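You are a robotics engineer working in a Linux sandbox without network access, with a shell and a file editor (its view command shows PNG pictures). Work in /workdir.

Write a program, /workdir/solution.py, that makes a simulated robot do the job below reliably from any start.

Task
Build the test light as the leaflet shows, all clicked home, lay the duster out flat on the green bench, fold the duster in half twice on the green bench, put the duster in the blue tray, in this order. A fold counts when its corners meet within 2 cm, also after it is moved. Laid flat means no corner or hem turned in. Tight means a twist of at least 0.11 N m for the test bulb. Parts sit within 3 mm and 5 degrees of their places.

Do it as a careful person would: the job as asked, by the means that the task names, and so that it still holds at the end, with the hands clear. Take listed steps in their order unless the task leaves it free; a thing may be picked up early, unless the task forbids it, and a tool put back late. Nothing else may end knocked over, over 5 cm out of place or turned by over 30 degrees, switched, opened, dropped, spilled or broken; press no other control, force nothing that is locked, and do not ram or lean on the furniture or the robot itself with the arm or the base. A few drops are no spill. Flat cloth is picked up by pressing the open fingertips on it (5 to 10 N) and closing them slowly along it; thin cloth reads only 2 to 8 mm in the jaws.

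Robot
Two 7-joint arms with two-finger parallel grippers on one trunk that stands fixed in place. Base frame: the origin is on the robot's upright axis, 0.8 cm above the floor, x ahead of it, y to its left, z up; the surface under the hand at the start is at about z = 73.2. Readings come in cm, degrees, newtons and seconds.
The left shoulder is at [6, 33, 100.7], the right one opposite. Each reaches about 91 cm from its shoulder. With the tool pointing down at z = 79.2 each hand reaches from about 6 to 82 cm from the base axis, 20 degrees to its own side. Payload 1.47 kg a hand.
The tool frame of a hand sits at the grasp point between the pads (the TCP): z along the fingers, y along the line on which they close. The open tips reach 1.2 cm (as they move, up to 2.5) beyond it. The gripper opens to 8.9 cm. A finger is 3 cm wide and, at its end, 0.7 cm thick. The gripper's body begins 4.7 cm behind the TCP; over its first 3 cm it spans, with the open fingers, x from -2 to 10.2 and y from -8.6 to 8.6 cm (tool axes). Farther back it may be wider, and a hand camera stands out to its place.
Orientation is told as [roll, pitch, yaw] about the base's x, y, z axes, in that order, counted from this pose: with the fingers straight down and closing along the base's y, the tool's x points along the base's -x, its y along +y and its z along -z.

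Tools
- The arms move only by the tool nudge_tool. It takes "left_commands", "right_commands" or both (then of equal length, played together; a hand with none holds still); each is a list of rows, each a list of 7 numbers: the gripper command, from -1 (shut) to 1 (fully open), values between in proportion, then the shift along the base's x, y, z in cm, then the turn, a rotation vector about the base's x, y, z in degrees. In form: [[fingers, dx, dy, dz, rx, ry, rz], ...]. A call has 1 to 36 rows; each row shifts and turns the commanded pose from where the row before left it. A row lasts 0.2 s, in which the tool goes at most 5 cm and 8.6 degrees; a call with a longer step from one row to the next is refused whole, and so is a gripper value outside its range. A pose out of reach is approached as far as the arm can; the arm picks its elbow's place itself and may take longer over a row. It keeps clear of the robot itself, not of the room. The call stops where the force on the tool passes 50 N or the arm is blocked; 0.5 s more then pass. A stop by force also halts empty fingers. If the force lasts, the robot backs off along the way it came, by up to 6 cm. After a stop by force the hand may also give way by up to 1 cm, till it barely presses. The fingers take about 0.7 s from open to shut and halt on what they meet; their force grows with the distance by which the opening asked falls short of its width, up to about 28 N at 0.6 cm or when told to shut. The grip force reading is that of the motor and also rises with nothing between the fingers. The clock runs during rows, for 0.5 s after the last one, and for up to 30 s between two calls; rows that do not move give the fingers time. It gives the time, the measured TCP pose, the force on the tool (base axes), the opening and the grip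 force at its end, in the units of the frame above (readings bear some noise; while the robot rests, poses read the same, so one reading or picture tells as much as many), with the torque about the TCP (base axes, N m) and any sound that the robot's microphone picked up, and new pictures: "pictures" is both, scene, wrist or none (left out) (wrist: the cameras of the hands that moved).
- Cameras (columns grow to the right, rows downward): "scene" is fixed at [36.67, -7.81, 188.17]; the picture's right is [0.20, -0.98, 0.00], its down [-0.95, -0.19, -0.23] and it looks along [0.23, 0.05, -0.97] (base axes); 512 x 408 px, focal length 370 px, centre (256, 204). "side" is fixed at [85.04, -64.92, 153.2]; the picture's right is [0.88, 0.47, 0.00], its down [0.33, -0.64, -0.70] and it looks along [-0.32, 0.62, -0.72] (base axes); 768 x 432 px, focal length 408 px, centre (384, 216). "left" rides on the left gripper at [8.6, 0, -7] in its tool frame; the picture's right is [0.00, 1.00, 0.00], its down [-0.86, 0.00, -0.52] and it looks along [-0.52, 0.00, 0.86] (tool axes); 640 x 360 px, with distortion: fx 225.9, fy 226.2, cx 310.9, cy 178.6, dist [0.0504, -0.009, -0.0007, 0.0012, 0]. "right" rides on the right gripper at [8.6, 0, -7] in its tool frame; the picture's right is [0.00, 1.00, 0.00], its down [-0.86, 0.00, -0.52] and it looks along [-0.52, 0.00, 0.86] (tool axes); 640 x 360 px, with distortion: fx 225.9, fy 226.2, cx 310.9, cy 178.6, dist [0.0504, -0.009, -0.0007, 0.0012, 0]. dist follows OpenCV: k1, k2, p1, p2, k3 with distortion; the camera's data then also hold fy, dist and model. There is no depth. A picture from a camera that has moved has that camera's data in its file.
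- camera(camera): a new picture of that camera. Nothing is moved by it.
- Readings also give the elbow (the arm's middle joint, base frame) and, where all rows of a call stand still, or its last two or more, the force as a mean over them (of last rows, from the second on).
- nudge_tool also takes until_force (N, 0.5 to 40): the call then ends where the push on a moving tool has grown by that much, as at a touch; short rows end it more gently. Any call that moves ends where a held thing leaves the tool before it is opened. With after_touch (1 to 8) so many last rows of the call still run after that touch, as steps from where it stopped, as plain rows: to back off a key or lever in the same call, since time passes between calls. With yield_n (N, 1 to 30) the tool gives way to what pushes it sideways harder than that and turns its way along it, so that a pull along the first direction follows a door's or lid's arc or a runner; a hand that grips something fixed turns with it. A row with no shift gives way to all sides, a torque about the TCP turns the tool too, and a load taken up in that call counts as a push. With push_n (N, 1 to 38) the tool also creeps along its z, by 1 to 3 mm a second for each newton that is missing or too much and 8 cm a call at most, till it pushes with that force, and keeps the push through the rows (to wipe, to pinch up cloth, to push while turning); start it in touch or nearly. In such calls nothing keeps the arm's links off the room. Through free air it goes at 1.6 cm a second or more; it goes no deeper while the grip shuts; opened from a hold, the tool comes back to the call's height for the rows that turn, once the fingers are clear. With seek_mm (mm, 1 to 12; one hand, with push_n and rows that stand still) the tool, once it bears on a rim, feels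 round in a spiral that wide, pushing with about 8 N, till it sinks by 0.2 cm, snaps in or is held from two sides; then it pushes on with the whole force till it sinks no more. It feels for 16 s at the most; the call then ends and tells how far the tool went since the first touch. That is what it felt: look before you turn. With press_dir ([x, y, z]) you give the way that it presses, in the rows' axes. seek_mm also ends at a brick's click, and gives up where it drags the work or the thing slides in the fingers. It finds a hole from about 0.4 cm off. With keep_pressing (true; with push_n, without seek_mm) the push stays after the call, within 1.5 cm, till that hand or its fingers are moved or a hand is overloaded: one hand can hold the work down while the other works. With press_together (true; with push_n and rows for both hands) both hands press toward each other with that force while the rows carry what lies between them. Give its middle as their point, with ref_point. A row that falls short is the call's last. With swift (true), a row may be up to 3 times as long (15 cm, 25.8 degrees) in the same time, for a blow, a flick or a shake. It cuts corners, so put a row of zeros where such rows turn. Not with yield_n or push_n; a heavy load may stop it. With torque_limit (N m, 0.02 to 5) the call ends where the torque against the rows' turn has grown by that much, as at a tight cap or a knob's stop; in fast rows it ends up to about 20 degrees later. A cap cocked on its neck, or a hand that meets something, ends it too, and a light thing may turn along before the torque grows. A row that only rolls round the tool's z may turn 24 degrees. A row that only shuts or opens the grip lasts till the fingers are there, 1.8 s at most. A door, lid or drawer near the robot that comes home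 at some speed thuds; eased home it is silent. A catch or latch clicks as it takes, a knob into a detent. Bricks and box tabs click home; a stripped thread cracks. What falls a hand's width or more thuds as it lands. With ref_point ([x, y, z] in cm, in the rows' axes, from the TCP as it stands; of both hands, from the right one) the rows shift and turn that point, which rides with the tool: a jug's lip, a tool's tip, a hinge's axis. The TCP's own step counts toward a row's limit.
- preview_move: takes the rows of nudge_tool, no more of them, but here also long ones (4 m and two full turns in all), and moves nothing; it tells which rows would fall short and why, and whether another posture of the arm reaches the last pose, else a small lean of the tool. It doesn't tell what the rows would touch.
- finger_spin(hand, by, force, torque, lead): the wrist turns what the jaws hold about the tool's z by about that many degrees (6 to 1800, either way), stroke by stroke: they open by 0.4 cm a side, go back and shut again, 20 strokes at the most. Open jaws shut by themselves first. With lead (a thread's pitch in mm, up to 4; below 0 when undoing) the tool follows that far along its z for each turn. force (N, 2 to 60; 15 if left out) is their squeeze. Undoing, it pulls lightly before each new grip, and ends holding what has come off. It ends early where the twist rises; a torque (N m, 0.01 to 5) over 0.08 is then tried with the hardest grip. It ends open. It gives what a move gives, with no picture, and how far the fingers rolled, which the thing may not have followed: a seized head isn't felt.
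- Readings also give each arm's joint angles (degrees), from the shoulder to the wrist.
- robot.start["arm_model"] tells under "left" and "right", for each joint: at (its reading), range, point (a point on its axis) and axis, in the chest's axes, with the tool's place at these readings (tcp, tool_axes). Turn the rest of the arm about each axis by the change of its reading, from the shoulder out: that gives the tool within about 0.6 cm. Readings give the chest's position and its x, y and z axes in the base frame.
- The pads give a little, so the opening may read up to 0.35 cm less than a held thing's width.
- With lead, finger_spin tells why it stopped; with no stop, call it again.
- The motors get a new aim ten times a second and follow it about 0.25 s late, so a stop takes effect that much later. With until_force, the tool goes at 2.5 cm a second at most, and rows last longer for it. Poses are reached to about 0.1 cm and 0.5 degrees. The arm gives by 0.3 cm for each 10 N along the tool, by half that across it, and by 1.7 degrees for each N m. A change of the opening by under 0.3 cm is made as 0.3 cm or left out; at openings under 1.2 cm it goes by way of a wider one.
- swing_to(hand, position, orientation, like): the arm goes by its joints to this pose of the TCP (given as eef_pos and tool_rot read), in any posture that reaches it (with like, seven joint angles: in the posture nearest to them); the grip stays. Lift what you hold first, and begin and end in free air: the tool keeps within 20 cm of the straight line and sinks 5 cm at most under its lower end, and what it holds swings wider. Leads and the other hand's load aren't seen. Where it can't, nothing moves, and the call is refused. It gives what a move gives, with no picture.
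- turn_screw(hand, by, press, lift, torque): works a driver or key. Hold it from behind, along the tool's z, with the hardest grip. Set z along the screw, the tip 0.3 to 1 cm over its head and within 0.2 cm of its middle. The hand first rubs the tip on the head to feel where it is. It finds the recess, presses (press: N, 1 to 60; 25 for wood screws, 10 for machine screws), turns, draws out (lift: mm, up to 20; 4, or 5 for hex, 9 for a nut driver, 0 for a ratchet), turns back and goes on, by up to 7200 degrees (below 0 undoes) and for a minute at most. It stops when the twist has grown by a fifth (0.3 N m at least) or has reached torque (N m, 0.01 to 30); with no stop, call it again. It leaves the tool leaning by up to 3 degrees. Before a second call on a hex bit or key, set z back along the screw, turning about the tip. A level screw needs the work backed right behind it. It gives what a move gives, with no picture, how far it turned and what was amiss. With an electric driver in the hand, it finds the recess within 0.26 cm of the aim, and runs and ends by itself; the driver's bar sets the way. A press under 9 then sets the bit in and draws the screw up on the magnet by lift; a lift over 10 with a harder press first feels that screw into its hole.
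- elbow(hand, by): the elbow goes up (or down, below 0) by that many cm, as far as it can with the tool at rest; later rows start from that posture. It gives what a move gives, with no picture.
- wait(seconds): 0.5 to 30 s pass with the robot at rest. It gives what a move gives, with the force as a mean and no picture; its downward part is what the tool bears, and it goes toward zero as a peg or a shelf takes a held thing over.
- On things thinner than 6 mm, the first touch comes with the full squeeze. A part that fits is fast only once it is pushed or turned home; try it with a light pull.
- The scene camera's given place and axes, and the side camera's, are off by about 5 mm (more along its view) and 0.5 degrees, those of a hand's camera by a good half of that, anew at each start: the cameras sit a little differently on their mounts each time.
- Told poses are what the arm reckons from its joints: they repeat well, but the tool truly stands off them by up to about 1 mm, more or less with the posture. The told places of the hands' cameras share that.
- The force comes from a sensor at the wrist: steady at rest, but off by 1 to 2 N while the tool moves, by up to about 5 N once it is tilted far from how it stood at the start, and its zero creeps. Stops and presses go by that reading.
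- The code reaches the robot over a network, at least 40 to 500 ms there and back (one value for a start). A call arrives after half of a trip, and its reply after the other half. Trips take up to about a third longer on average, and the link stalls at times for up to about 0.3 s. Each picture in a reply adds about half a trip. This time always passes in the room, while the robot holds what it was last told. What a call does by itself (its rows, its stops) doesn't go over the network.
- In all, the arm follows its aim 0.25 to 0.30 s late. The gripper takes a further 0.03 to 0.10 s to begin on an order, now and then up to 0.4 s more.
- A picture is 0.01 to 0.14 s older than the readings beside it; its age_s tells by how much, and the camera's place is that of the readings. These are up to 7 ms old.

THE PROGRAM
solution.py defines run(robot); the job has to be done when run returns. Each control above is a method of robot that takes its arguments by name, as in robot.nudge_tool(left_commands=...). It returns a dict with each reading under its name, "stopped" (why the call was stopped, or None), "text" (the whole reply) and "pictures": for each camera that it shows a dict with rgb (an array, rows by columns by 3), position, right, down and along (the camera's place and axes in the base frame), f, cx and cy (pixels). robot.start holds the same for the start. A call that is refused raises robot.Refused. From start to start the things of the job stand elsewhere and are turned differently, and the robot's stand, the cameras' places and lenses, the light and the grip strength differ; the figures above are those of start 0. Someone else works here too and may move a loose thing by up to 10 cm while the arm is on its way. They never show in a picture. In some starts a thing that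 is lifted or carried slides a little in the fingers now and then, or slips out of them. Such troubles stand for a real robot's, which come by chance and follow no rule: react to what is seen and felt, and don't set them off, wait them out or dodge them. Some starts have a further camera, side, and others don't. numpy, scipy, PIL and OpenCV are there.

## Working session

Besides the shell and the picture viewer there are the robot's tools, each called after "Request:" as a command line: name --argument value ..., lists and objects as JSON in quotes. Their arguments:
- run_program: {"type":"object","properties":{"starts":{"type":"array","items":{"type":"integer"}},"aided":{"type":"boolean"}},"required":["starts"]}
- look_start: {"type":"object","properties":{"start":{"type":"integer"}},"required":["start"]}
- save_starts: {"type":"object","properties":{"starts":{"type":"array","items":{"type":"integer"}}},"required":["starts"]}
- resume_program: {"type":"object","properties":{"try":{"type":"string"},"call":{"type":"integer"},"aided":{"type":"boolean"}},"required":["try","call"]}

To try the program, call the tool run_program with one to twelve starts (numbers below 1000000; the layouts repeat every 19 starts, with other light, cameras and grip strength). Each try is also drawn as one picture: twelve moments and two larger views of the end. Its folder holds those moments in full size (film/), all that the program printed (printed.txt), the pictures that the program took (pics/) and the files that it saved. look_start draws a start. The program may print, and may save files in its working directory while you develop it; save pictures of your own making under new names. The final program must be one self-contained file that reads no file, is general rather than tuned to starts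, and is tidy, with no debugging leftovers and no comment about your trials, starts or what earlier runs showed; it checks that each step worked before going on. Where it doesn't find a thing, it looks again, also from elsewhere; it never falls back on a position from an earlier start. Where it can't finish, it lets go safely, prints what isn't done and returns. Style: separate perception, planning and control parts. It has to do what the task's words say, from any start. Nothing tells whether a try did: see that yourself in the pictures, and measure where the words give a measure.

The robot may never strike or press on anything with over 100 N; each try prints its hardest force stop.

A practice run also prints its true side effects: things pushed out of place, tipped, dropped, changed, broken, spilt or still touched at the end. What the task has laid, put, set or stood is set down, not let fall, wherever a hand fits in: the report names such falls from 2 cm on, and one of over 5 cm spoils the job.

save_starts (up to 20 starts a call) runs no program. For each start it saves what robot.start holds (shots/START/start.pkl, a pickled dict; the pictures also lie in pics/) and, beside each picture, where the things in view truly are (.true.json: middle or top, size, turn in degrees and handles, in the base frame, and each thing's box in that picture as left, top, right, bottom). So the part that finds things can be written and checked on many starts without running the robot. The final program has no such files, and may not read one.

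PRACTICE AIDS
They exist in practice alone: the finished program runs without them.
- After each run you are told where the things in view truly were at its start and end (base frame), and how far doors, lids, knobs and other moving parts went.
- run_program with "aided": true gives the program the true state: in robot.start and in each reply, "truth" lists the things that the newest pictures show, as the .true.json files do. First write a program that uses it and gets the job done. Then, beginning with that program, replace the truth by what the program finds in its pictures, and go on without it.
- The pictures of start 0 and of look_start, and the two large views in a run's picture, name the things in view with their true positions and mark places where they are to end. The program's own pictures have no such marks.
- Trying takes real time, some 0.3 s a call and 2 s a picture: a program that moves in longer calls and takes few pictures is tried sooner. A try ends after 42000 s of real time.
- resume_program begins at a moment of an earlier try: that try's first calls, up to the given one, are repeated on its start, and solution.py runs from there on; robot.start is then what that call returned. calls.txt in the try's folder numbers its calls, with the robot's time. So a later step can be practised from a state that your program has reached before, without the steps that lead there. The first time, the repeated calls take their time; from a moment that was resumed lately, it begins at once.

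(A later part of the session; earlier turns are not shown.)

```bash
cd /workdir && cat dev/v.py && cat b.sh && cat dev/edge.py && cat dev/x1.py && cat dev/trace.py && cat dev/hooks.py
```

```text
F1[:]=[2.3,5,5]
def exp(robot):
    f=begin(robot,'074_start10/c126'); d=f.look(); a=bearing(d.axes()[0])
    drag(f,d.middle,np.array([-4,31])-d.middle,az=a+90,w=8,yaw=-90-a); f.folds=[heading(-90)]; d=_l(f); SHOT[0]=hshot
    K=d.corners(); lay=plan_lay(f.scene,f.scene.space(),f.cell.hands,*K,NIPS[1]); f.fold(d,lay,NIPS[1]); _l(f)
./build.sh dev/trace.py dev/x1.py dev/y.py dev/edge.py dev/v.py
def tl(f,tag):
    C=corners(f.hand.frame); log(' ',tag,'#%d'%_N[0],'x',*C[:,0].round(1),'y',*C[:,1].round(1),'z',*C[:,2].round(1),[h.opening for h in f.cell.hands])
def drag(f,p,shift,az=0,w=7,yaw=0):
    h=f.hand; P=tips_at(at_height(p,.6),attitude(az),w); h.travel(f.scene.space(),raised(P,6),w); h.move(P,step=2.5); n=int(max(length(shift)/2,abs(yaw)/8))+1
    Team(h).play([[h.row(np.eye(4),np.eye(4))]]*3+[[h.row(np.eye(4),pose_of(at_height(shift,0)/n,turn(UP*yaw/n)))]]*n,push=4); h.move(raised(h.pose,8),step=3); f.last_seen=f.last_seen+shift
def sshot(f,tag,c,cams=('side','scene')):
    L=f.cell.link; F=f.hand.frame; ims=[]
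    for cam in cams:
        p=L.call('camera',camera=cam)['pictures'][cam]; v=View(p,inverse(F)@View.told_pose(p)); n=int(34*v.focal[0]/length(v.eye-c))
        ims.append(cv2.resize(cv2.getRectSubPix(v.rgb[...,::-1].copy(),(n,n),tuple(v.project(np.array(c,float)))),(200,200),interpolation=cv2.INTER_AREA if n>200 else cv2.INTER_CUBIC))
    cv2.imwrite('shot%03d_%s.png'%(_N[0],tag),np.hstack(ims)); tl(f,tag)
def hshot(f,tag):
    ims=[cv2.resize(h.view().rgb[60:360,110:510,::-1],(267,200),interpolation=cv2.INTER_AREA) for h in f.lay.hands]
    cv2.imwrite('shot%03d_%s.png'%(_N[0],tag),np.hstack(ims))
LIMIT[0]=1300
def shot(f,tag,z=8):
    L=f.cell.link; F=f.hand.frame; c=np.mean([h.pose[:3,3] for h in f.lay.hands],0)-[0,0,z]; ims=[]
    for cam in ('side','left'):
        try: p=L.robot.camera(camera=cam)['pictures'][cam]; _N[0]+=1
        except L.robot.Refused: _N[0]+=1; ims.append(np.zeros((200,200,3),np.uint8)); continue
        v=View(p,inverse(F)@View.told_pose(p)); n=140 if cam=='side' else 330
        ims.append(cv2.resize(cv2.getRectSubPix(v.rgb[...,::-1].copy(),(n,n),tuple(v.project(c)) if cam=='side' else (311,170)),(200,200),interpolation=cv2.INTER_AREA))
    cv2.imwrite('shot%03d_%s.png'%(_N[0],tag),np.hstack(ims))
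class Done(Exception): pass
STOP=9
_l=Folder.look
def look(f):
    d=_l(f); G=gaps(f.hand.frame)
    if len(f.folds)>=STOP or f.folds and not is_folded(d,f.folds): raise Done
    return d
Folder.look=look
RESUME=None
def vary(k): pass
def run(robot):
    try:
        vary(start_id())
        if robot.start['clock']>1:
            c=load_state(robot,'/workdir/runs/'+RESUME[start_id()]+'.state'); f=Folder.__new__(Folder); f.cell,f.scene,f.hand=c,c.scene,c.left; f.__dict__.update(c.folder)
            f.finish()
        else: c=Workcell(Link(robot)); c.find_bench(); c.use(c.right); Folder(c).finish()
    except Done: pass
    except Exception as e: log('EXC',traceback.format_exc()[-600:])
QUIT=[True]
_lg=Hand.let_go
def lg(h):
    if QUIT[0]: raise Done
    _lg(h)
Hand.let_go=lg
import traceback
def after(cls,name,fn):
    f=getattr(cls,name)
    def g(self,*a,**k):
        x=f(self,*a,**k)
        try: fn(self,x,*a,**k)
        except Exception as e: log('traceerr',name,repr(e))
        return x
    setattr(cls,name,g)
def tr(p,h):
    t=TRUTH.get(TN[p])
    return '' if t is None else 'true %s t%d'%(apply(inverse(h.frame),t['centre']),t['tilt'])
def ps(p,P): return '%s t%.0f y%.0f'%(p.middle(P),tilt_of(P),bearing(-P[:3,2]) if abs(P[2,2])<.9 else bearing(P[:3,0]))
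TAG=['init']
_print=print
def print(*a,**k):
    _print(*a,**k)
    if 'file' not in k: log('PRINT #%d'%_N[0],*a)
after(Hand,'view',lambda h,v:keep(v,TAG[0],frame=h.frame,side=h.side))
after(Link,'call',lambda L,r,*a,**k:heard(r) and log('   #%d'%_N[0],heard(r)))
after(Workcell,'calibrate',lambda c,x,h,a:log('cal #%d'%_N[0],h.side,(inverse(true_frame(shot_truth(start_id()%19)))@h.frame)[:3,3],(inverse(h.told_mount)@h.mount)[:3,3]))
after(Workcell,'survey',lambda c,x,h,w=False:log('survey #%d v%d'%(_N[0],_V[0]),w,[(p.name[-4:],*p.middle(P)[:2].round().astype(int).tolist()) for p,P in c.scene.poses.items() if p not in c.scene.fitted]))
after(Builder,'inspect',lambda b,x,p:log('inspect #%d v%d'%(_N[0],_V[0]),p.name[-6:],x,ps(p,b.scene.poses[p]),tr(p,b.hand)))
after(TransferPlanner,'step',lambda s,t,h:log(' plan',s.hand.side,t and '%.0f>%.0f w%.1f o%.1f grip%s to %s'%(180-tilt_of(t.start@t.grip),180-tilt_of(t.goal@t.grip),t.width,t.opening,t.grip[:3,3],t.goal[:2,3].round(1))))
after(Builder,'take',lambda b,x,p,t:log(' took #%d'%_N[0],b.hand.opening))
_sd=Builder.set_down
def sd(b,p,place,seat):
    TAG[0]='held'; b.hand.view(); TAG[0]=p.name[-4:]; log(' over #%d v%d'%(_N[0],_V[0]),(b.hand.pose-place)[:3,3],tr(p,b.hand)); n=_N[0]; x=_sd(b,p,place,seat); log(' set',x,_N[0]-n,(b.hand.pose-place)[:3,3],b.hand.force); return x
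Builder.set_down=sd
after(Builder,'latch_holder',lambda b,x,r:log(' latch #%d'%_N[0],x))
after(Builder,'press_home',lambda b,x,p:log(' pressed #%d'%_N[0],np.array(ZS[-3:])-ZS[-4]))
ZS=[]
after(Hand,'touch',lambda h,x,p,*a,**k:ZS.extend([p[2,3],h.pose[2,3]]))
after(Hand,'bear',lambda h,x,*a,**k:ZS.append(h.pose[2,3]))
TW=[]
after(Hand,'nudge',lambda h,x,*a,**k:TW.append(h.twist) if 'twist' in k else 'torque_limit' in k and log(' stroke #%d'%_N[0],x[:30]))
after(Builder,'wring',lambda b,x,*a:(log(' wring #%d'%_N[0],x,np.array(TW[-12:])),TW.clear()))
after(Hand,'bear',lambda h,x,f,*a,**k:f>100 and log('  bear #%d'%_N[0],f,h.force,h.pose[:3,3]))
def save_state(c,name,folder=None):
    pickle.dump(dict(hands=[(h.frame,h.mount,h.told_mount,h.is_calibrated,h.asked) for h in c.hands],parked=[h.side for h in c.parked],low=c.scene.low,high=c.scene.high,clutter=c.scene.clutter,poses={KIT.index(p):P for p,P in c.scene.poses.items()},fitted=[KIT.index(p) for p in c.scene.fitted],sounds=c.link.sounds,tray=c.scene.tray,folder=folder,call=_N[0]),open(name+'.state','wb')); folder or log('STATE',name,'#%d'%_N[0],'t%.0f'%c.link.reading['clock'])
def load_state(robot,path):
    fix_start(robot); c=Workcell(Link(robot)); d=pickle.load(open(path,'rb'))
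    for h,x in zip(c.hands,d['hands']): h.frame,h.mount,h.told_mount,h.is_calibrated,h.asked=x
    c.parked=[h for h in c.hands if h.side in d['parked']]; S=c.scene=Scene.__new__(Scene); S.low,S.high,S.clutter=d['low'],d['high'],d['clutter']; S.poses={KIT[i]:P for i,P in d['poses'].items()}; S.fitted=[KIT[i] for i in d['fitted']]; c.link.sounds+=d['sounds']; S.tray=d.get('tray'); c.folder=d.get('folder'); return c
after(Builder,'fit',lambda b,x,p:save_state(b.cell,p.name.split()[-1]))

def corners(F): return apply(inverse(F),TRUTH['duster']['own_corners'])
def gaps(F):
    C=corners(F); return np.sort([length(a-b) for a,b in itertools.combinations(C,2)])
_TOP=[0]; LAST=[None]
after(Hand,'view',lambda h,v:LAST.__setitem__(0,v))
def looked(f,d):
    v=LAST[0]; n=len(f.folds); half=(24,18,12)[n]; c=f.place if n==0 else d.middle; k=128/half; F=f.hand.frame
    im=v.sample(v.rgb,at_height(grid(c-half,c+half-1/k,1/k),f.level()))[::-1,::-1,::-1].copy(); C=corners(F)
    for i,p in enumerate(C): cv2.circle(im,(int((c[1]+half-p[1])*k),int((c[0]+half-p[0])*k)),2,[(0,0,255),(255,0,0),(0,0,0),(255,255,255)][i],1)
    G=gaps(F); tag='%d #%d f%d %.2f'%(start_id(),_N[0],n,[TRUTH['duster']['lies_open'],G[1],G[-1]][n]); cv2.putText(im,tag,(3,250),0,.5,(255,255,255),1); cv2.imwrite('top%02d.png'%_TOP[0],im); _TOP[0]+=1
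    more=''
    if n: A=d.axes(f.folds[0]); more='%s %s %s'%(np.diff(d.spans(A[0]))[[0,-1],0].round(1),np.diff(d.spans(A[1]))[[0,-1],0].round(1),(A@(C[getattr(f,'order',range(4)) if n>1 else range(4),:2]-d.middle).T).round(1).tolist())
    log('look',tag,'v%d'%_V[0],int(is_folded(d,f.folds)),'a%.2f'%(d.area/DUSTER_SIDE**2*2**n),d.middle.round(1),more)
    save_state(f.cell,'c%d'%_N[0],{k:v for k,v in f.__dict__.items() if k not in('cell','scene','hand','lay')})
after(Folder,'look',looked)
after(Folder,'__init__',lambda f,x,c:log('folder #%d'%_N[0],f.place,f.scene.tray[:2,3],f.scene.low,f.scene.high))

ORDER=[np.arange(4)]; TOPS=[None]; CUR=[None]
def rel(f,tag):
    lay=f.lay; c=np.mean([apply(h.pose,[0,0,2.45]) for h in lay.hands],0); C=corners(f.hand.frame)[ORDER[0]]; a=unit(f.hand.pose[:2,1])*f.sgn if len(lay.hands)==1 else lay.along
    log(' ',tag,'#%d'%_N[0],'al',*((C-c)[:,:2]@a).round(1),'ac',*((C-c)[:,:2]@[-a[1],a[0]]).round(1),'z',*C[:,2].round(1))
_p=Folder.pinch
def pinch(f,d,lay,*a):
    f.lay=lay; CUR[0]=f; f.sgn=np.sign(lay.stations[-1,0,:2,1]@lay.along); C=corners(f.hand.frame)[:,:2]
    log(' lay',lay.along.round(1),[(int(azimuth_and_lean(p)[0]),int(180.5-tilt_of(p))) for p in lay.stations[0]],'c%.1f'%lay.cost)
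    if not f.folds: ORDER[0]=np.arange(4); f.tops=np.argsort(C@lay.along)[:2] if d.area>600 else f.tops
    elif len(f.folds)==1 and hasattr(f,'tops'):
        lead=(C-C.mean(0))@lay.along>0; top=np.isin(range(4),f.tops); f.order=np.argsort(np.where(lead,1-top,2+top)); log(' order',f.order)
    if f.folds: ORDER[0]=getattr(f,'order',np.arange(4))
    t=_p(f,d,lay,*a); return t
Folder.pinch=pinch
_f=Team.fingers
SHOT=[lambda f,tag:0]
def fingers(t,*a,**k):
    f=CUR[0]; shut=f and 'push' in k and a[-1]==0 and len(a)>5; down=f and t.hands[0].asked==0 and a[-1]>0 and a[0]==0
    if shut: rel(f,'before')
    elif down: rel(f,'down'); SHOT[0](f,'down')
    x=_f(t,*a,**k)
    if shut: rel(f,'pinch%s'%[h.opening for h in t.hands]); SHOT[0](f,'pinch')
    if down: rel(f,'open'); SHOT[0](f,'open')
    return x
Team.fingers=fingers
def hemlog(f,x,t,lay,*a): rel(f,'hem%s%s'%(x.round(1).tolist(),[h.opening for h in t.hands])); SHOT[0](f,'hem')
after(Folder,'find_hem',hemlog)
after(Link,'call',lambda L,r,n,**k:n=='nudge_tool' and 'short' in r['text'] and log('   #%d'%_N[0],'SHORT',extra(r)[:300]))

# ---------------- dev hooks ----------------
import os,time,json,glob,pickle
np.set_printoptions(precision=2,suppress=True,linewidth=190)
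_T0=time.time(); _LOG=open('log.txt','w') if 'runs' in os.getcwd() else None
def log(*a): print('%4.0f'%(time.time()-_T0),*a,file=_LOG,flush=True)
def start_id(): return int(os.getcwd().split('start')[-1].split('_')[0])
def shot_truth(i):
    T={}
    for f in glob.glob(f'/workdir/shots/{i}/pics/*.true.json'):
        for t in json.load(open(f))['things']:
            if t['name']=='blue tray' and 'top' not in t: continue
            T[t['name']]=t
    return T
def true_frame(T):
    b=T['green bench']; return pose_of(b['top'],turn(UP*(b['yaw']+90)))@pose_of([-12.5,18.5,0])
TRUTH={}; _N=[0]; LIMIT=[1500]
_call=Link.call
def _logged(self,name,**kw):
    _N[0]+=1
    if _N[0]==1: LIMIT.append(time.time())
    if time.time()-LIMIT[1]>LIMIT[0]: raise TimeoutError('watchdog')
    try: r=_call(self,name,**kw)
    except Mishap as e: log('   #',_N[0],e); raise
    for t in r.get('truth') or []:
        if t['name']=='blue tray' and 'top' not in t: continue
        TRUTH[t['name']]=t
    if r.get('stopped') and 'asked' not in r['stopped'] and 'seek_mm' not in kw: log('   #',_N[0],name,'STOPPED',r['stopped'])
    return r
Link.call=_logged
_V=[0]
def keep(v,tag,**extra):
    os.makedirs('v',exist_ok=True)
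    d=dict(png=cv2.imencode('.png',v.rgb[...,::-1])[1],f=v.focal[0],fy=v.focal[1],cx=v.centre[0],cy=v.centre[1],dist=v.distortion,pose=v.pose,tool=v.tool,opening=v.opening,truth=dict(TRUTH),call=_N[0],**extra)
    pickle.dump(d,open('v/%03d_%s.pkl'%(_V[0],tag),'wb')); _V[0]+=1
def loadv(f):
    d=pickle.load(open(f,'rb')); d['rgb']=cv2.imdecode(d['png'],1)[...,::-1]; v=View(d,d['pose'],d['tool'],d['opening']); v.d=d; return v
def extra(r): return ' | '.join(l.split('; the commanded')[0] for l in r['text'].split('\n') if not l.startswith(('left_','right_','chest','clock','right joints','left joints','stops so far')))
def fix_start(robot):
    """resume support"""
    d=pickle.load(open(f'/workdir/shots/{start_id()%19}/start.pkl','rb'))
    if 'arm_model' not in robot.start or robot.start.get('clock',1)>0:
        r=robot.wait(seconds=1); r['arm_model']=d['arm_model']
        r['pictures']={c:robot.camera(camera=c)['pictures'][c] for c in('left','right','scene')}
        robot.start=r
def rig(robot):
    fix_start(robot)
    L=Link(robot); T=shot_truth(start_id()); F=true_frame(T); TRUTH.update(T)
    l,r=Hand(L,'left'),Hand(L,'right'); l.frame=r.frame=F
    for h in (l,r): h.asked=0 if h.read('grasp_force')>8 else h.opening
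    for t in robot.start.get('truth') or []:
        if t['name']!='blue tray': TRUTH[t['name']]=t
    return L,l,r,F
def tipp(p,R,w): return pose_of(np.array(p,float)-R[:,2]*tip_reach(w),R)
def heard(r): return ' '.join(l for l in r['text'].split('\n') if l.startswith('heard'))
TN={HOLDER:'bulb holder',RING:'skirt ring',BULB:'test bulb',SWITCH:'switch module',FUSE:'fuse bridge',PROBE:'probe terminal',NEON:'pilot neon'}
```

```bash
cd /workdir; sed -n '/^def plan_first_fold/,/^def folding_place/p;/^def plan_flip/,/^def /p' /tmp/src_091/55_fold.py | head -50; sed -n '/def fold_first/,/def fold_second/p' /tmp/src_091/80_duster.py
```

```text
def plan_flip(space, hands, held, free, draw):
    """Both hands nip the `held` hem and turn it over onto the `free` one, which they first draw nearer. Or None."""
    along, left = unit((free - held).sum(0)), unit(held[0] - held[1])
    lift = [(1, PRESS_HEIGHT, 0), (2, 3, 0), (7 - 0.75 * draw, 8 + 0.43 * draw, 0)]
    landing = [(-13.6, 12, 5), (-8, 7.5, 10), (-3.4, 2.5, 15), (-2, 6, 0)]
    (runs, heights, leans), hem = np.transpose(lift + landing), free - draw * along
    stations, cost = [], draw / 8
    for hand, inward, start, end in zip(hands, (-left, left), held, hem):
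        tips = np.array([start] * len(lift) + [end] * len(landing)) + NIP_INSET * inward + np.outer(runs, along)
        attitudes = [(bearing(left), inward * lean, (lean - 15) / 5) for lean in (15, 22, 29)]
        poses, effort = cloth_poses(space, hand, at_height(tips, heights), attitudes, NIP_WIDTH, np.outer(leans, -along))
        if poses is None:
            return None
        stations, cost = stations + [poses], cost + effort
    return Lay(hands, np.stack(stations, 1), along, NIP_WIDTH, cost, hem)


def plan_first_fold(scene, space, hands, corners):
def plan_first_fold(scene, space, hands, corners):
    """The easiest way to turn the near or the far hem over onto the other one, or None."""
    near, far = corners
    room = near[:, 0].min() - scene.low[0]
    options = [(far, near, 0)] + [(near, far, draw) for draw in (0, 4, 8, 12, 15) if draw < room + 10]
    return easiest(plan_flip(space, hands, *option) for option in options[F1[0]:F1[1]] if room > 2)


def folding_place(scene, hands):
    def fold_first(self, duster):
        """Folds the flat duster with both hands, or drags it toward its place if they can't do that where it is."""
        lay = plan_first_fold(self.scene, self.scene.space(), self.cell.hands, duster.corners())
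        if not lay:
            goals = self.place + self.TUGS * DUSTER_SIDE / 2
            lags = [goal @ way - (duster.points @ way).max() for goal, way in zip(goals, self.TUGS)]
            return self.tug(duster, self.TUGS[np.argmax(lags)], goals[np.argmax(lags)])
        team = self.pinch(duster, lay, 6, (0.1, 1.3), at_height(-lay.along / 2, 0))
        team.move(*lay.stations[1:4], step=1.8)
        *landing, clear = pose_of(at_height(self.find_hem(team, lay), 0)) @ lay.stations[4:]
        team.move(*landing, step=1.8)
        self.folds, self.last_seen = [-lay.along], lay.hem.mean(0) - lay.along * DUSTER_SIDE / 4
        team.fingers(1.3, 2.2, 3.1, 3.1, slide=at_height(0.3 * lay.along, 0))
        team.move(clear)

    def find_hem(self, team, lay):
        """How far off the plan the hem that stays on the bench lies, for each hand."""
        self.hand.rest()
        outline = Outline.find([hand.view() for hand in team.hands], "yellow", 0.15, lay.hem.min(0) - 12, lay.hem.max(0) + 12)
        corners = [outline and outline.corner_near(place, unit(place - lay.hem.mean(0)) + lay.along) for place in lay.hem]
        if any(corner is None for corner in corners):
            raise Mishap("it doesn't lie as it should")
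        offsets = corners - lay.hem
        return offsets.mean(0) + np.outer((offsets - offsets.mean(0)) @ lay.along, lay.along) * (1 - 2 * NIP_INSET / DUSTER_SIDE)

    def fold_second(self, duster):
```

```bash
cd /workdir && grep -n "PLEAT_WIDTH\|HEM_RUN\|PRESS_HEIGHT\|TUG_OPENING\|DUSTER_SIDE =" src/10_models.py src/5[0]*.py src/4*.py src/3*.py | head; sed -n '/^def tip_reach/,/^def [a-su-z]/p' src/10_models.py | head -30; cat src/45_space.py; cat dev/y.py | head -20; cat cl.sh; cat dev/f2tab.py
```

```text
src/10_models.py:14:DUSTER_SIDE = 27.4
src/10_models.py:15:TUG_OPENING, NIP_WIDTH, PLEAT_WIDTH = 1.5, 2.8, 6.5
src/10_models.py:16:HEM_RUN = 3.0  # How far the hands have gone when the lower hem of the hanging duster comes to rest.
src/10_models.py:17:PRESS_HEIGHT = 0.4  # From here the fingertips feel their way down onto the cloth.
def tip_reach(opening):
    """How far the fingertips stand beyond the TCP."""
    return np.interp(opening, [0, 2.2, 3.3, 4.39, 5.5, 6.68, 7.8, 8.88], [2.5, 2.54, 2.48, 2.37, 2.2, 1.96, 1.63, 1.22])


def tips_at(point, rotation, opening=0.0):
    """The tool pose that puts the fingertips at a point."""
    return pose_of(np.asarray(point, float) - rotation[..., :3, 2] * tip_reach(opening), rotation[..., :3, :3])


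def gripper_boxes(opening):
class Space:
    """The obstacles on the bench and the wall beside it, and ways for a hand among them."""

    def __init__(self, points, wall):
        self.points, self.wall = points.astype(np.float32), wall
        self.tree = cKDTree(points)

    def clearance(self, poses, opening, load=None):
        """Distance of the gripper and its load (points in the tool frame) from the obstacles, up to 3 cm."""
        boxes = gripper_boxes(opening).astype(np.float32)
        middles, halves = boxes.mean(1)[:, None], np.diff(boxes, axis=1) / 2
        bulk = np.concatenate([box(*corners) * [1, side, 1] for corners in boxes[2:] for side in (1, -1)])
        gaps = []
        for pose in poses:
            outline = apply(pose, bulk)
            gap = min(3.0, 3 * outline[:, 2].min(), self.wall - 1 - outline[:, 1].max())
            local = (self.points - pose[:3, 3].astype(np.float32)) @ pose[:3, :3].astype(np.float32)
            local[:, 1] = np.abs(local[:, 1])
            local = local[(local[:, 2] < 5.5) & (local[:, 1] < 11.5) & (np.abs(local[:, 0] - 3) < 12)]
            beyond = np.abs(local - middles) - halves
            gap = (length(np.maximum(beyond, 0)) + np.minimum(beyond.max(-1), 0)).min(initial=gap)
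            if load is not None:
                carried = apply(pose, load)
                gap = min(gap, carried[:, 2].min(), self.tree.query(carried, distance_upper_bound=3)[0].min())
            gaps.append(gap)
        return np.array(gaps)

    def elbow_room(self, hand, joints):
        """How far the arm's middle joints keep from the wall."""
        return self.wall - apply(inverse(hand.frame), hand.arm.chain(joints)[1][:, 2:6])[..., 1].max(1)

    def strain(self, hand, poses):
        """A cost for holding each pose: it grows near the arm's limits and is infinite beyond them."""
        joints, reached = hand.arm.solve(hand.frame @ np.asarray(poses))
        spare = np.minimum(joints - hand.arm.low, hand.arm.high - joints)
        spare[:, 3] = np.minimum(joints[:, 3] - 33, 172 - joints[:, 3])
        cost = np.sum(np.maximum(30 - spare, 0) ** 2, 1) / 300
        return np.where(reached & (spare[:, 3] > 6) & (self.elbow_room(hand, joints) > 12.5), cost, np.inf)

    def best(self, hand, options, costs, opening, margin, roomy=1.0, lowest=np.inf):
        """Index and cost of the cheapest option (a list of poses) that the hand reaches clear of everything."""
        options, costs = np.asarray(options), np.asarray(costs, float)
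        order, choice = np.argsort(costs), None
        for first in range(0, len(order), 40):
            batch = order[first:first + 40]
            batch = batch[costs[batch] < lowest]
            if not len(batch):
                break
            strains = self.strain(hand, options[batch].reshape(-1, 4, 4)).reshape(len(batch), -1).max(1)
            for index, cost in zip(batch, costs[batch] + strains):
                if cost < lowest:
                    gap = self.clearance(options[index], opening).min()
                    cost += 3 * max(roomy - gap, 0)
                    if gap >= margin and cost < lowest:
                        choice, lowest = index, cost
        return choice, lowest

    def passable(self, hand, postures, opening, margin, load=None):
        """Whether the hand keeps clear of the obstacles, and the elbow of the wall, in all the postures."""
        if postures is None:
            return False
        room, poses = self.elbow_room(hand, postures), inverse(hand.frame) @ hand.arm.chain(postures)[0]
        return room.min() > min(12, room[0] - 0.3) and self.clearance(poses, opening, load).min() >= margin

    def ways_up(self, hand, pose, joints, opening, load):
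        """Poses in free air that the hand gets to from `pose` in a straight line, each with its usual posture."""
        margin = min(1.0, self.clearance([pose], opening, load)[0] - 0.25)
        inward, ways = at_height(-heading(hand.outward(pose[:3, 3])), 0), []
        for rise in [0] + [level - pose[2, 3] for level in (9, 12, 15, 19, 23, 28) if level > pose[2, 3] + 1]:
            for slant in (0, 0.3, -0.3, 0.8):
                top = shifted(pose, rise * (UP + slant * inward))
                postures = hand.arm.follow(joints, hand.frame @ np.array(hand.way(pose, top, 1.5)))
                if self.passable(hand, postures, opening, margin, load):
                    ways.append((top, postures[-1]))
                    break
        return [way for way in ways if self.clearance(way[:1], opening, load)[0] > 2]

    def can_swing(self, hand, start, end, load):
        """Whether the way by the joints is clear between two stops, each a pose with its posture."""
        count = int(np.abs(start[1] - end[1]).max() / 7 + length((start[0] - end[0])[:3, 3]) / 3) + 2
        return self.passable(hand, np.linspace(start[1], end[1], count), hand.opening, 2, load)

    def detours(self, hand, goal):
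        """Stops in the free air nearer to the shoulder, halfway round to the goal."""
        outwards = np.array([hand.outward(pose[:3, 3]) for pose in (hand.aim, goal)])
        roll = wrap([azimuth_and_lean(pose)[0] for pose in (hand.aim, goal)] - outwards).mean()
        poses = np.array([pose_of(at_height(hand.shoulder[:2] + heading(outward) * reach, 22), attitude(outward + roll))
                          for reach in (48, 40) for outward in (outwards.mean(), *outwards)])
        return [(pose, posture) for pose, posture, reached in zip(poses, *hand.arm.solve(hand.frame @ poses)) if reached]

    def route(self, hand, goal, opening, load, direct):
        """The stops of the lowest clear way to the goal: straight up to the first, swings to the others, and down."""
        usual, final = hand.arm.solve(hand.frame @ np.array([hand.aim, goal]))[0]
        ups = (self.ways_up(hand, hand.aim, hand.read("joint angles"), hand.opening, load)
               or self.ways_up(hand, hand.aim, usual, hand.opening, load))
        downs = self.ways_up(hand, goal, final, opening, load)
        for stops in sorted(itertools.product(ups, downs), key=lambda stops: sum(pose[2, 3] for pose, _ in stops)):
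            if direct and self.can_swing(hand, *stops, load):
                return stops
        for detour in self.detours(hand, goal):
            up, down = (next((end for end in ends if self.can_swing(hand, end, detour, load)), None) for ends in (ups, downs))
            if up and down:
                return up, detour, down
        raise Mishap("there is no clear way for the hand")

    def parking(self, hand):
        """A pose in which the hand is out of the other one's way."""
        poses = np.array([pose_of(at_height(hand.shoulder[:2] + heading(angle) * reach, 25), attitude(angle))
                          for angle in range(-45, 46, 5) for reach in (38, 45)])
        costs = np.abs(poses[:, 1, 3] - (50 if hand.side == "left" else -42)) / 5 + np.maximum(poses[:, 0, 3] + 12, 0) / 8
        choice, _ = self.best(hand, poses[:, None], costs, FULL_OPENING, 2.5)
        if choice is None:
            raise Mishap("there is no room to park the hand")
        return poses[choice]

    def hides(self, eyes, target):
        """Whether an obstacle stands between each eye and the target."""
        lines = target + unit(eyes - target)[:, None] * np.arange(1.5, 14, 0.5)[:, None]
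        return self.tree.query(lines, distance_upper_bound=1)[0].min(1) < 0.9

    def viewpoint(self, hand, points, distance, direction=UP, roll=None):
        """A tool pose from which the camera sees the points, from about that distance and direction."""
        target = np.mean(points, 0)
        outward, camera = hand.outward(target), hand.camera_model()
        unhidden = cv2.erode(camera.unhidden, np.ones((15, 15), np.uint8))
        sights = unit([(x, y, 1) for x in (0, -0.4, 0.4) for y in (-0.2, -0.42, 0.03)]) @ hand.mount[:3, :3].T
        present = wrap(azimuth_and_lean(hand.aim)[0] - outward)
        poses, costs = [], []
        for azimuth in range(-140, 141, 20):
            side, away = heading(outward + azimuth), heading(outward)
            turning = abs(azimuth - present) / 150 if roll is None else abs(azimuth - roll) / 25
            for lean, sight, far in itertools.product((0 * side, 18 * side, 35 * side, -15 * side, 20 * away, 38 * away),
                                                      sights, (1, 1.25)):
                rotation = attitude(outward + azimuth, lean)
                ray = rotation @ sight
                poses.append(pose_of(target - ray * distance * far - rotation @ hand.mount[:3, 3], rotation))
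                costs.append(turning + length(lean) / 70 + 12 * length(ray + unit(direction)) ** 2 + 5 * (far - 1)
                             + abs(sight[1]))
        poses, costs = np.array(poses), np.array(costs)
        seen = camera.sample(unhidden, (np.asarray(points) - poses[:, None, :3, 3]) @ poses[:, :3, :3]).mean(1)
        costs += 3 * self.hides((poses @ hand.mount)[:, :3, 3], target) + 40 * (1 - seen)
        costs[poses[:, 2, 3] < 6] = np.inf
        choice, _ = self.best(hand, poses[:, None], costs, FULL_OPENING, 1.5)
        if choice is None:
            raise Mishap("the hand's camera can't be brought there")
        return poses[choice]


def begin(robot,state):
    c=load_state(robot,'/workdir/runs/'+state+'.state'); f=Folder.__new__(Folder); f.cell,f.scene,f.hand=c,c.scene,c.left; f.__dict__.update(c.folder); CUR[0]=None; return f
def setlay(f,lay):
    f.lay=lay; f.sgn=np.sign(lay.stations[-1,0,:2,1]@lay.along); C=corners(f.hand.frame)[:,:2]
    if len(f.folds)==1:
        lead=(C-C.mean(0))@lay.along>0; top=np.isin(range(4),f.tops); ORDER[0]=f.order=np.argsort(np.where(lead,1-top,2+top))
def run(robot):
    try: exp(robot)
    except Done: pass
    except Exception as e: log('EXC',traceback.format_exc()[-600:])
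#!/bin/bash
# cloth log digest: cl.sh RUN [pattern]
for d in /workdir/runs/$1*; do echo "== $(basename $d) $(grep ' f0 ' $d/log.txt | awk '{printf "%s ",substr($6,3)} END {print $4}')"; sed -n '/ look /,$p; /pinch #/,$p' $d/log.txt | uniq | grep -v ' f0 ' | grep -E "${2:-.}" | cut -c6-175 | sed "s/  */ /g; s/[][,'()]//g"; done
import glob,re,sys,numpy as np
np.set_printoptions(precision=1,suppress=True,linewidth=200)
for pat in sys.argv[1:]:
  for d in sorted(glob.glob('/workdir/runs/%s*'%pat)):
    L=open(d+'/log.txt').read().split('\n')
    for i,l in enumerate(L):
        if ' order ' not in l: continue
        out=[];o=re.findall(r'\d',l.split('order')[1])
        for m in L[i+1:]:
            if ' al ' in m:
                v=np.array(re.findall(r'-?\d+\.\d',m.split(' al ')[1]),float).reshape(3,4); tag=m.split()[1]
                df=abs(v[0,:2].mean())-abs(v[0,2:].mean())
                out.append('%s %.1f'%(tag[:1] if tag[0]!='p' else tag[5:],df)+(' s%.1f'%(v[1,:2].mean()-v[1,2:].mean()) if tag[0]!='b' else ''))
            if ' look ' in m and ' f2 ' in m:
                v=np.array(re.findall(r'-?\d+\.\d',m.split('[[')[1]),float).reshape(2,4); v[1]=abs(v[1])
                print(d[14:].replace('_start',':'),''.join(o),' '.join(out),'| end %.1f'%(v[1,:2].mean()-v[1,2:].mean()),v[1]-v[1].mean(),v[0]-v[0].mean(),m.split(' f2 ')[1][:4]); break
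```

```bash
cd /workdir && cat > dev/mid.py <<'E'
def plan_mid(scene,space,hands,K,width,insets=(1.6,0.7),back=20,leans=(0,19)):
    along,left=unit((K[1]-K[0]).sum(0)),unit((K[:,0]-K[:,1]).sum(0)); line=K.mean(0); edge=(scene.low[0]+1-line[:,0].mean())/along[0]
    runs,heights,tilts=np.transpose([(0,PRESS_HEIGHT,0),(0,15,0),(edge-3.5,15,0),(edge-3.5,7,0),(edge+2,4.5,0),(edge+11,3,back/2),(edge+15.5,1.2,back),(edge+19,6,back/2)])
    st=[];cost=0
    for hand,inward,end,inset,lean in zip(hands,(-left,left),line,insets,leans):
        tips=at_height(end+inset*inward+np.outer(runs,along),heights)
        poses,e=cloth_poses(space,hand,tips,[(bearing(-inward),inward*lean,0)],width,np.outer(tilts,-along))
        if poses is None: log('noplan',hand.side); return None
        st.append(poses); cost+=e
    return Lay(hands,np.stack(st,1),along,width,cost)
def fold_mid(f,d,lay,push=8):
    team=f.pinch(d,lay,push,(0.1,1.3)); team.move(lay.stations[1],step=2.2); rel(f,'hang'); SHOT[0](f,'hang')
    team.move(*lay.stations[2:-1],step=2.2); rel(f,'down%s'%[h.opening for h in team.hands]); SHOT[0](f,'down')
    f.folds.append(lay.along); f.last_seen=lay.stations[-2,:,:2,3].mean(0)-6*lay.along
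    team.fingers(1.3,1.7,2.1,2.5,3,slide=at_height(0.6*lay.along,0.35)); team.move(lay.stations[-1],opening=3)
E
cat > dev/v.py <<'E'
def exp(robot):
    f=begin(robot,'074_start10/c126'); d=f.look(); a=bearing(d.axes()[0])
    drag(f,d.middle,np.array([-6,29])-d.middle,az=a+90,w=8,yaw=-90-a); f.folds=[heading(-90)]; d=_l(f); SHOT[0]=hshot
    lay=plan_mid(f.scene,f.scene.space(),f.cell.hands,d.corners(),6.0); fold_mid(f,d,lay); _l(f)
E
sed -i 's#dev/edge.py#dev/edge.py dev/mid.py#' b.sh; ./b.sh
```

```text
(no output)
```

Request:
resume_program --try "074_start10" --call 126 --aided true

```text
start 10: the program ran to its end; ended at 338 s after 39 calls; force stops 0; side effects: none; picture: runs/101_start10/film.png
truly, at the start (base frame, cm): skirt ring middle [42.9, -14.4, 73.9], turned -165.0 degrees; bulb holder middle [73.3, -5.7, 75.0], turned 55.0 degrees; test bulb middle [46.6, 0.5, 75.0], turned 160.0 degrees; switch module middle [69.5, -13.2, 74.2], turned 115.0 degrees; fuse bridge middle [62.4, 3.1, 73.7], turned 36.0 degrees; pilot neon middle [49.5, -9.0, 73.7], turned 156.0 degrees; probe terminal middle [60.5, -23.7, 73.7], turned 92.0 degrees; duster middle [54.9, 20.9, 74.7], its own corners [[49.1, 29.4, 73.1], [50.1, 19.6, 73.2], [55.7, 14.1, 75.4], [60.2, 25.5, 73.1]], 30% lying open; green bench top [65.2, -29.4, 73.0], turned -98.0 degrees; blue tray top [61.2, 45.5, 73.4], turned -98.0 degrees; solder reel middle [50.1, -39.3, 77.4], turned -98.0 degrees; folded beige shorts middle [46.5, -41.3, 75.4], turned -97.0 degrees; folded beige shorts middle [44.5, -42.5, 73.8], turned -100.0 degrees; leaflet middle [89.4, -8.0, 86.3], turned -93.0 degrees; red tape middle [42.4, -46.7, 77.2], turned -98.0 degrees; dish middle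 [67.5, -47.9, 74.1], turned -98.0 degrees
truly, at the end (base frame, cm): skirt ring middle [42.9, -14.4, 73.9], turned -165.0 degrees; bulb holder middle [73.3, -5.7, 75.0], turned 55.0 degrees; test bulb middle [47.5, -0.3, 75.0], turned -90.0 degrees; switch module middle [69.5, -13.2, 74.2], turned 115.0 degrees; fuse bridge middle [63.0, 1.5, 73.7], turned 1.0 degrees; pilot neon middle [49.5, -9.0, 73.7], turned 156.0 degrees; probe terminal middle [60.5, -23.7, 73.7], turned 92.0 degrees; duster middle [49.3, 20.7, 73.4], its own corners [[43.9, 27.7, 73.2], [42.9, 27.5, 73.3], [41.1, 25.8, 73.1], [43.3, 27.5, 73.2]], 27% lying open; green bench top [65.2, -29.4, 73.0], turned -98.0 degrees; blue tray top [61.2, 45.5, 73.4], turned -98.0 degrees; red tape middle [42.4, -46.7, 77.2], turned -98.0 degrees; folded beige shorts middle [46.5, -41.3, 75.4], turned -97.0 degrees; solder reel middle [50.1, -39.3, 77.4], turned -98.0 degrees; folded beige shorts middle [44.5, -42.5, 73.8], turned -100.0 degrees; dish middle [67.5, -47.9, 74.1], turned -98.0 degrees; blue tray middle [61.2, 45.5, 74.4], turned -98.0 degrees
```

```bash
cd /workdir && ./cl.sh 101; python dev/shots.py 101; ls runs/101*/
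```

```text
== 101_start10 
look 10 #3 f1 0.36 v1 1 a0.99 -7. 28.3 13.4 13.3 27.3 27.5 -6.8 -6.3 -6.6 -6.8 13.5 -13.9 -13.9 13.5
look 10 #12 f1 0.36 v2 1 a0.99 -6. 29.2 13.4 13.3 27.3 27.3 -6.6 -6.1 -6.4 -6.5 13.7 -13.6 -13.7 13.7
 lay 1. 0.1 93 0 -86 19 c1.1
 order 0 3 2 1
 before #19 al 13.7 13.7 -13.6 -13.6 ac 5.9 5.8 6.1 5.8 z 0.2 0.1 0.1 0.3
 pinch0.31 0.31 #20 al 10.9 11.0 -10.7 -10.7 ac 6.1 6.0 6.5 6.2 z 0.2 0.1 0.1 0.3
 hang #23 al 0.2 -0.3 -1.9 -2.0 ac 5.9 6.1 3.2 5.6 z 3.5 3.1 1.2 3.4
 down0.35 0.27 #26 al -10.5 -10.9 -13.1 -11.2 ac 5.7 5.4 3.5 5.4 z 0.1 0.2 0.1 0.3
look 10 #35 f2 3.39 v10 1 a1.06 -10.6 28.6 13.3 13.2 15.3 13.9 -6.9 -6.7 -4.9 -6.7 -5.4 -6.0 -8.2 -6.4
c12.state
c3.state
c35.state
calls.txt
film
film.png
log.txt
pics
printed.txt
shot022_pinch.png
shot025_hang.png
shot028_down.png
solution.py
top00.png
top01.png
top02.png
v
```

View /workdir/m.png

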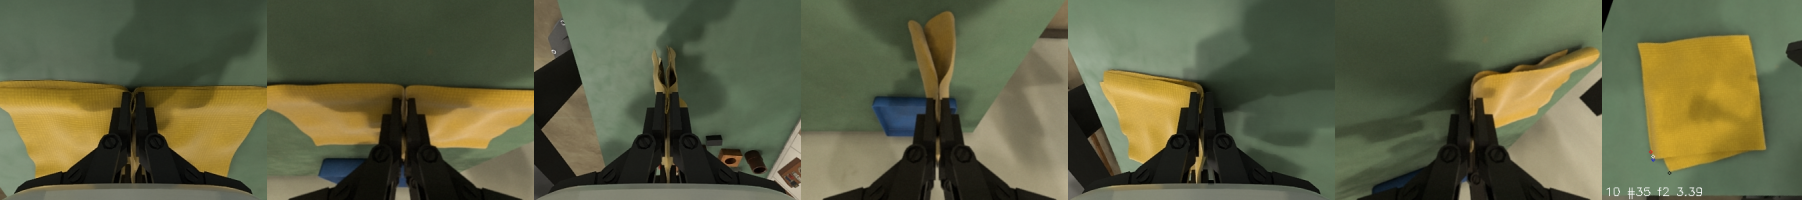

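```bash
cd /workdir && python - <<'E'
import sys; sys.path.insert(0,'dev')
from ed import *
sub('80',"*np.linspace(lay.width, 1.2, 7), 0, 0, slide","*np.linspace(lay.width, 1.3, 7), SQ[0], SQ[0], slide")
sub('55',"F1, F2, ST = [2.3, 3],","SQ, F1, F2, ST = [0], [2.3, 3, 0],")
E
sed -i 's/line=K.mean(0);/line=K.mean(0)-off*along;/; s/back=20,leans=(0,19))/back=20,leans=(0,19),off=0.55)/; s/team.move(lay.stations\[1\],step=2.2); rel(f,.hang.)/team.move(raised(lay.stations[0],5),step=2.2); rel(f,"five"); team.move(lay.stations[1],step=2.2); rel(f,"hang")/' dev/mid.py
cat > dev/v.py <<'E'
SQ[0]=0.6
def exp(robot):
    f=begin(robot,'101_start10/c12'); d=_l(f); SHOT[0]=hshot
    lay=plan_mid(f.scene,f.scene.space(),f.cell.hands,d.corners(),6.6); fold_mid(f,d,lay); _l(f)
E
./b.sh; sed -n '138,146p' runs/101_start10/calls.txt | cut -c1-60
```

```text
138 282.0 s nudge_tool
139 284.0 s swing_to
140 285.6 s nudge_tool
141 287.0 s wait
142 287.4 s camera
143 290.5 s swing_to
144 292.3 s nudge_tool
145 296.0 s swing_to
146 298.6 s nudge_tool
```

Request:
resume_program --try "101_start10" --call 142 --aided true

```text
start 10: the program ran to its end; ended at 345 s after 33 calls; force stops 0; side effects: none; picture: runs/102_start10/film.png
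truly, at the start (base frame, cm): skirt ring middle [42.9, -14.4, 73.9], turned -165.0 degrees; bulb holder middle [73.3, -5.7, 75.0], turned 55.0 degrees; test bulb middle [46.6, 0.5, 75.0], turned 160.0 degrees; switch module middle [69.5, -13.2, 74.2], turned 115.0 degrees; fuse bridge middle [62.4, 3.1, 73.7], turned 36.0 degrees; pilot neon middle [49.5, -9.0, 73.7], turned 156.0 degrees; probe terminal middle [60.5, -23.7, 73.7], turned 92.0 degrees; duster middle [54.9, 20.9, 74.7], its own corners [[49.1, 29.4, 73.1], [50.1, 19.6, 73.2], [55.7, 14.1, 75.4], [60.2, 25.5, 73.1]], 30% lying open; green bench top [65.2, -29.4, 73.0], turned -98.0 degrees; blue tray top [61.2, 45.5, 73.4], turned -98.0 degrees; solder reel middle [50.1, -39.3, 77.4], turned -98.0 degrees; folded beige shorts middle [46.5, -41.3, 75.4], turned -97.0 degrees; folded beige shorts middle [44.5, -42.5, 73.8], turned -100.0 degrees; leaflet middle [89.4, -8.0, 86.3], turned -93.0 degrees; red tape middle [42.4, -46.7, 77.2], turned -98.0 degrees; dish middle [67.5, -47.9, 74.1], turned -98.0 degrees
truly, at the end (base frame, cm): skirt ring middle [42.9, -14.4, 73.9], turned -165.0 degrees; bulb holder middle [73.3, -5.7, 75.0], turned 55.0 degrees; test bulb middle [47.5, -0.3, 75.0], turned -90.0 degrees; switch module middle [69.5, -13.2, 74.2], turned 115.0 degrees; fuse bridge middle [63.0, 1.5, 73.7], turned 1.0 degrees; pilot neon middle [49.5, -9.0, 73.7], turned 156.0 degrees; probe terminal middle [60.5, -23.7, 73.7], turned 92.0 degrees; duster middle [58.3, 18.3, 73.6], its own corners [[65.0, 22.7, 73.1], [52.3, 26.3, 73.1], [50.9, 26.1, 73.1], [64.9, 22.4, 73.1]], 26% lying open; green bench top [65.2, -29.4, 73.0], turned -98.0 degrees; blue tray top [61.2, 45.5, 73.4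], turned -98.0 degrees; red tape middle [42.4, -46.7, 77.2], turned -98.0 degrees; folded beige shorts middle [46.5, -41.3, 75.4], turned -97.0 degrees; solder reel middle [50.1, -39.3, 77.4], turned -98.0 degrees; folded beige shorts middle [44.5, -42.5, 73.8], turned -100.0 degrees; leaflet middle [89.4, -8.0, 86.3], turned -93.0 degrees; dish middle [67.5, -47.9, 74.1], turned -98.0 degrees
```

```bash
cd /workdir && ./cl.sh 102; python dev/shots.py 102
```

```text
== 102_start10 
look 10 #3 f1 0.36 v1 1 a0.99 -6.1 29.2 13.4 13.3 27.3 27.3 -6.6 -6.0 -6.3 -6.5 13.7 -13.6 -13.7 13.7
 lay 1. 0.1 94 0 -85 19 c1.1
 order 0 3 2 1
 five #12 al 11.0 11.3 -8.8 -8.1 ac 4.8 4.3 6.5 6.5 z 0.2 0.1 0.1 0.2
 # 13 nudge_tool STOPPED stopped in row 5 left hand: the held thing left the tool; the commanded pose is now the measured one
 hang #14 al 7.9 8.2 -6.4 -5.8 ac 3.5 3.2 5.0 5.2 z 0.2 0.1 0.1 0.2
 down0.51 0.59 #17 al 8.8 9.0 -5.5 -4.7 ac 3.0 2.6 5.2 5.3 z 0.1 0.1 0.1 0.3
look 10 #29 f2 14.50 v8 1 a0.99 -2.5 27.7 14.8 12.6 14.1 12.5 -5.8 -5.4 -5.7 -6.3 6.7 6.7 -7.8 -6.5
```

View /workdir/m.png

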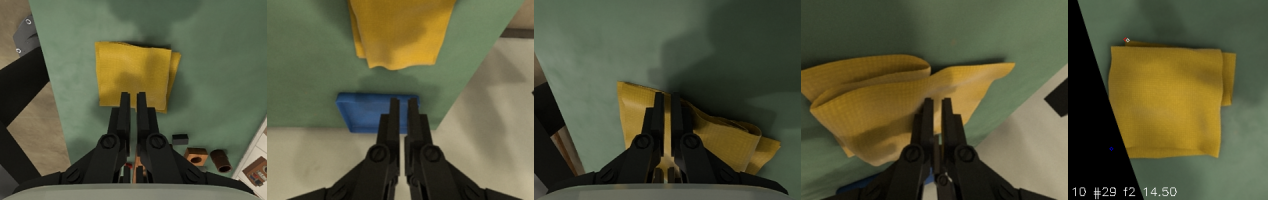

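```bash
cd /workdir && sed -i 's/SQ\[0\]=0.6/SQ[0]=0/' dev/v.py && ./b.sh
```

```text
(no output)
```

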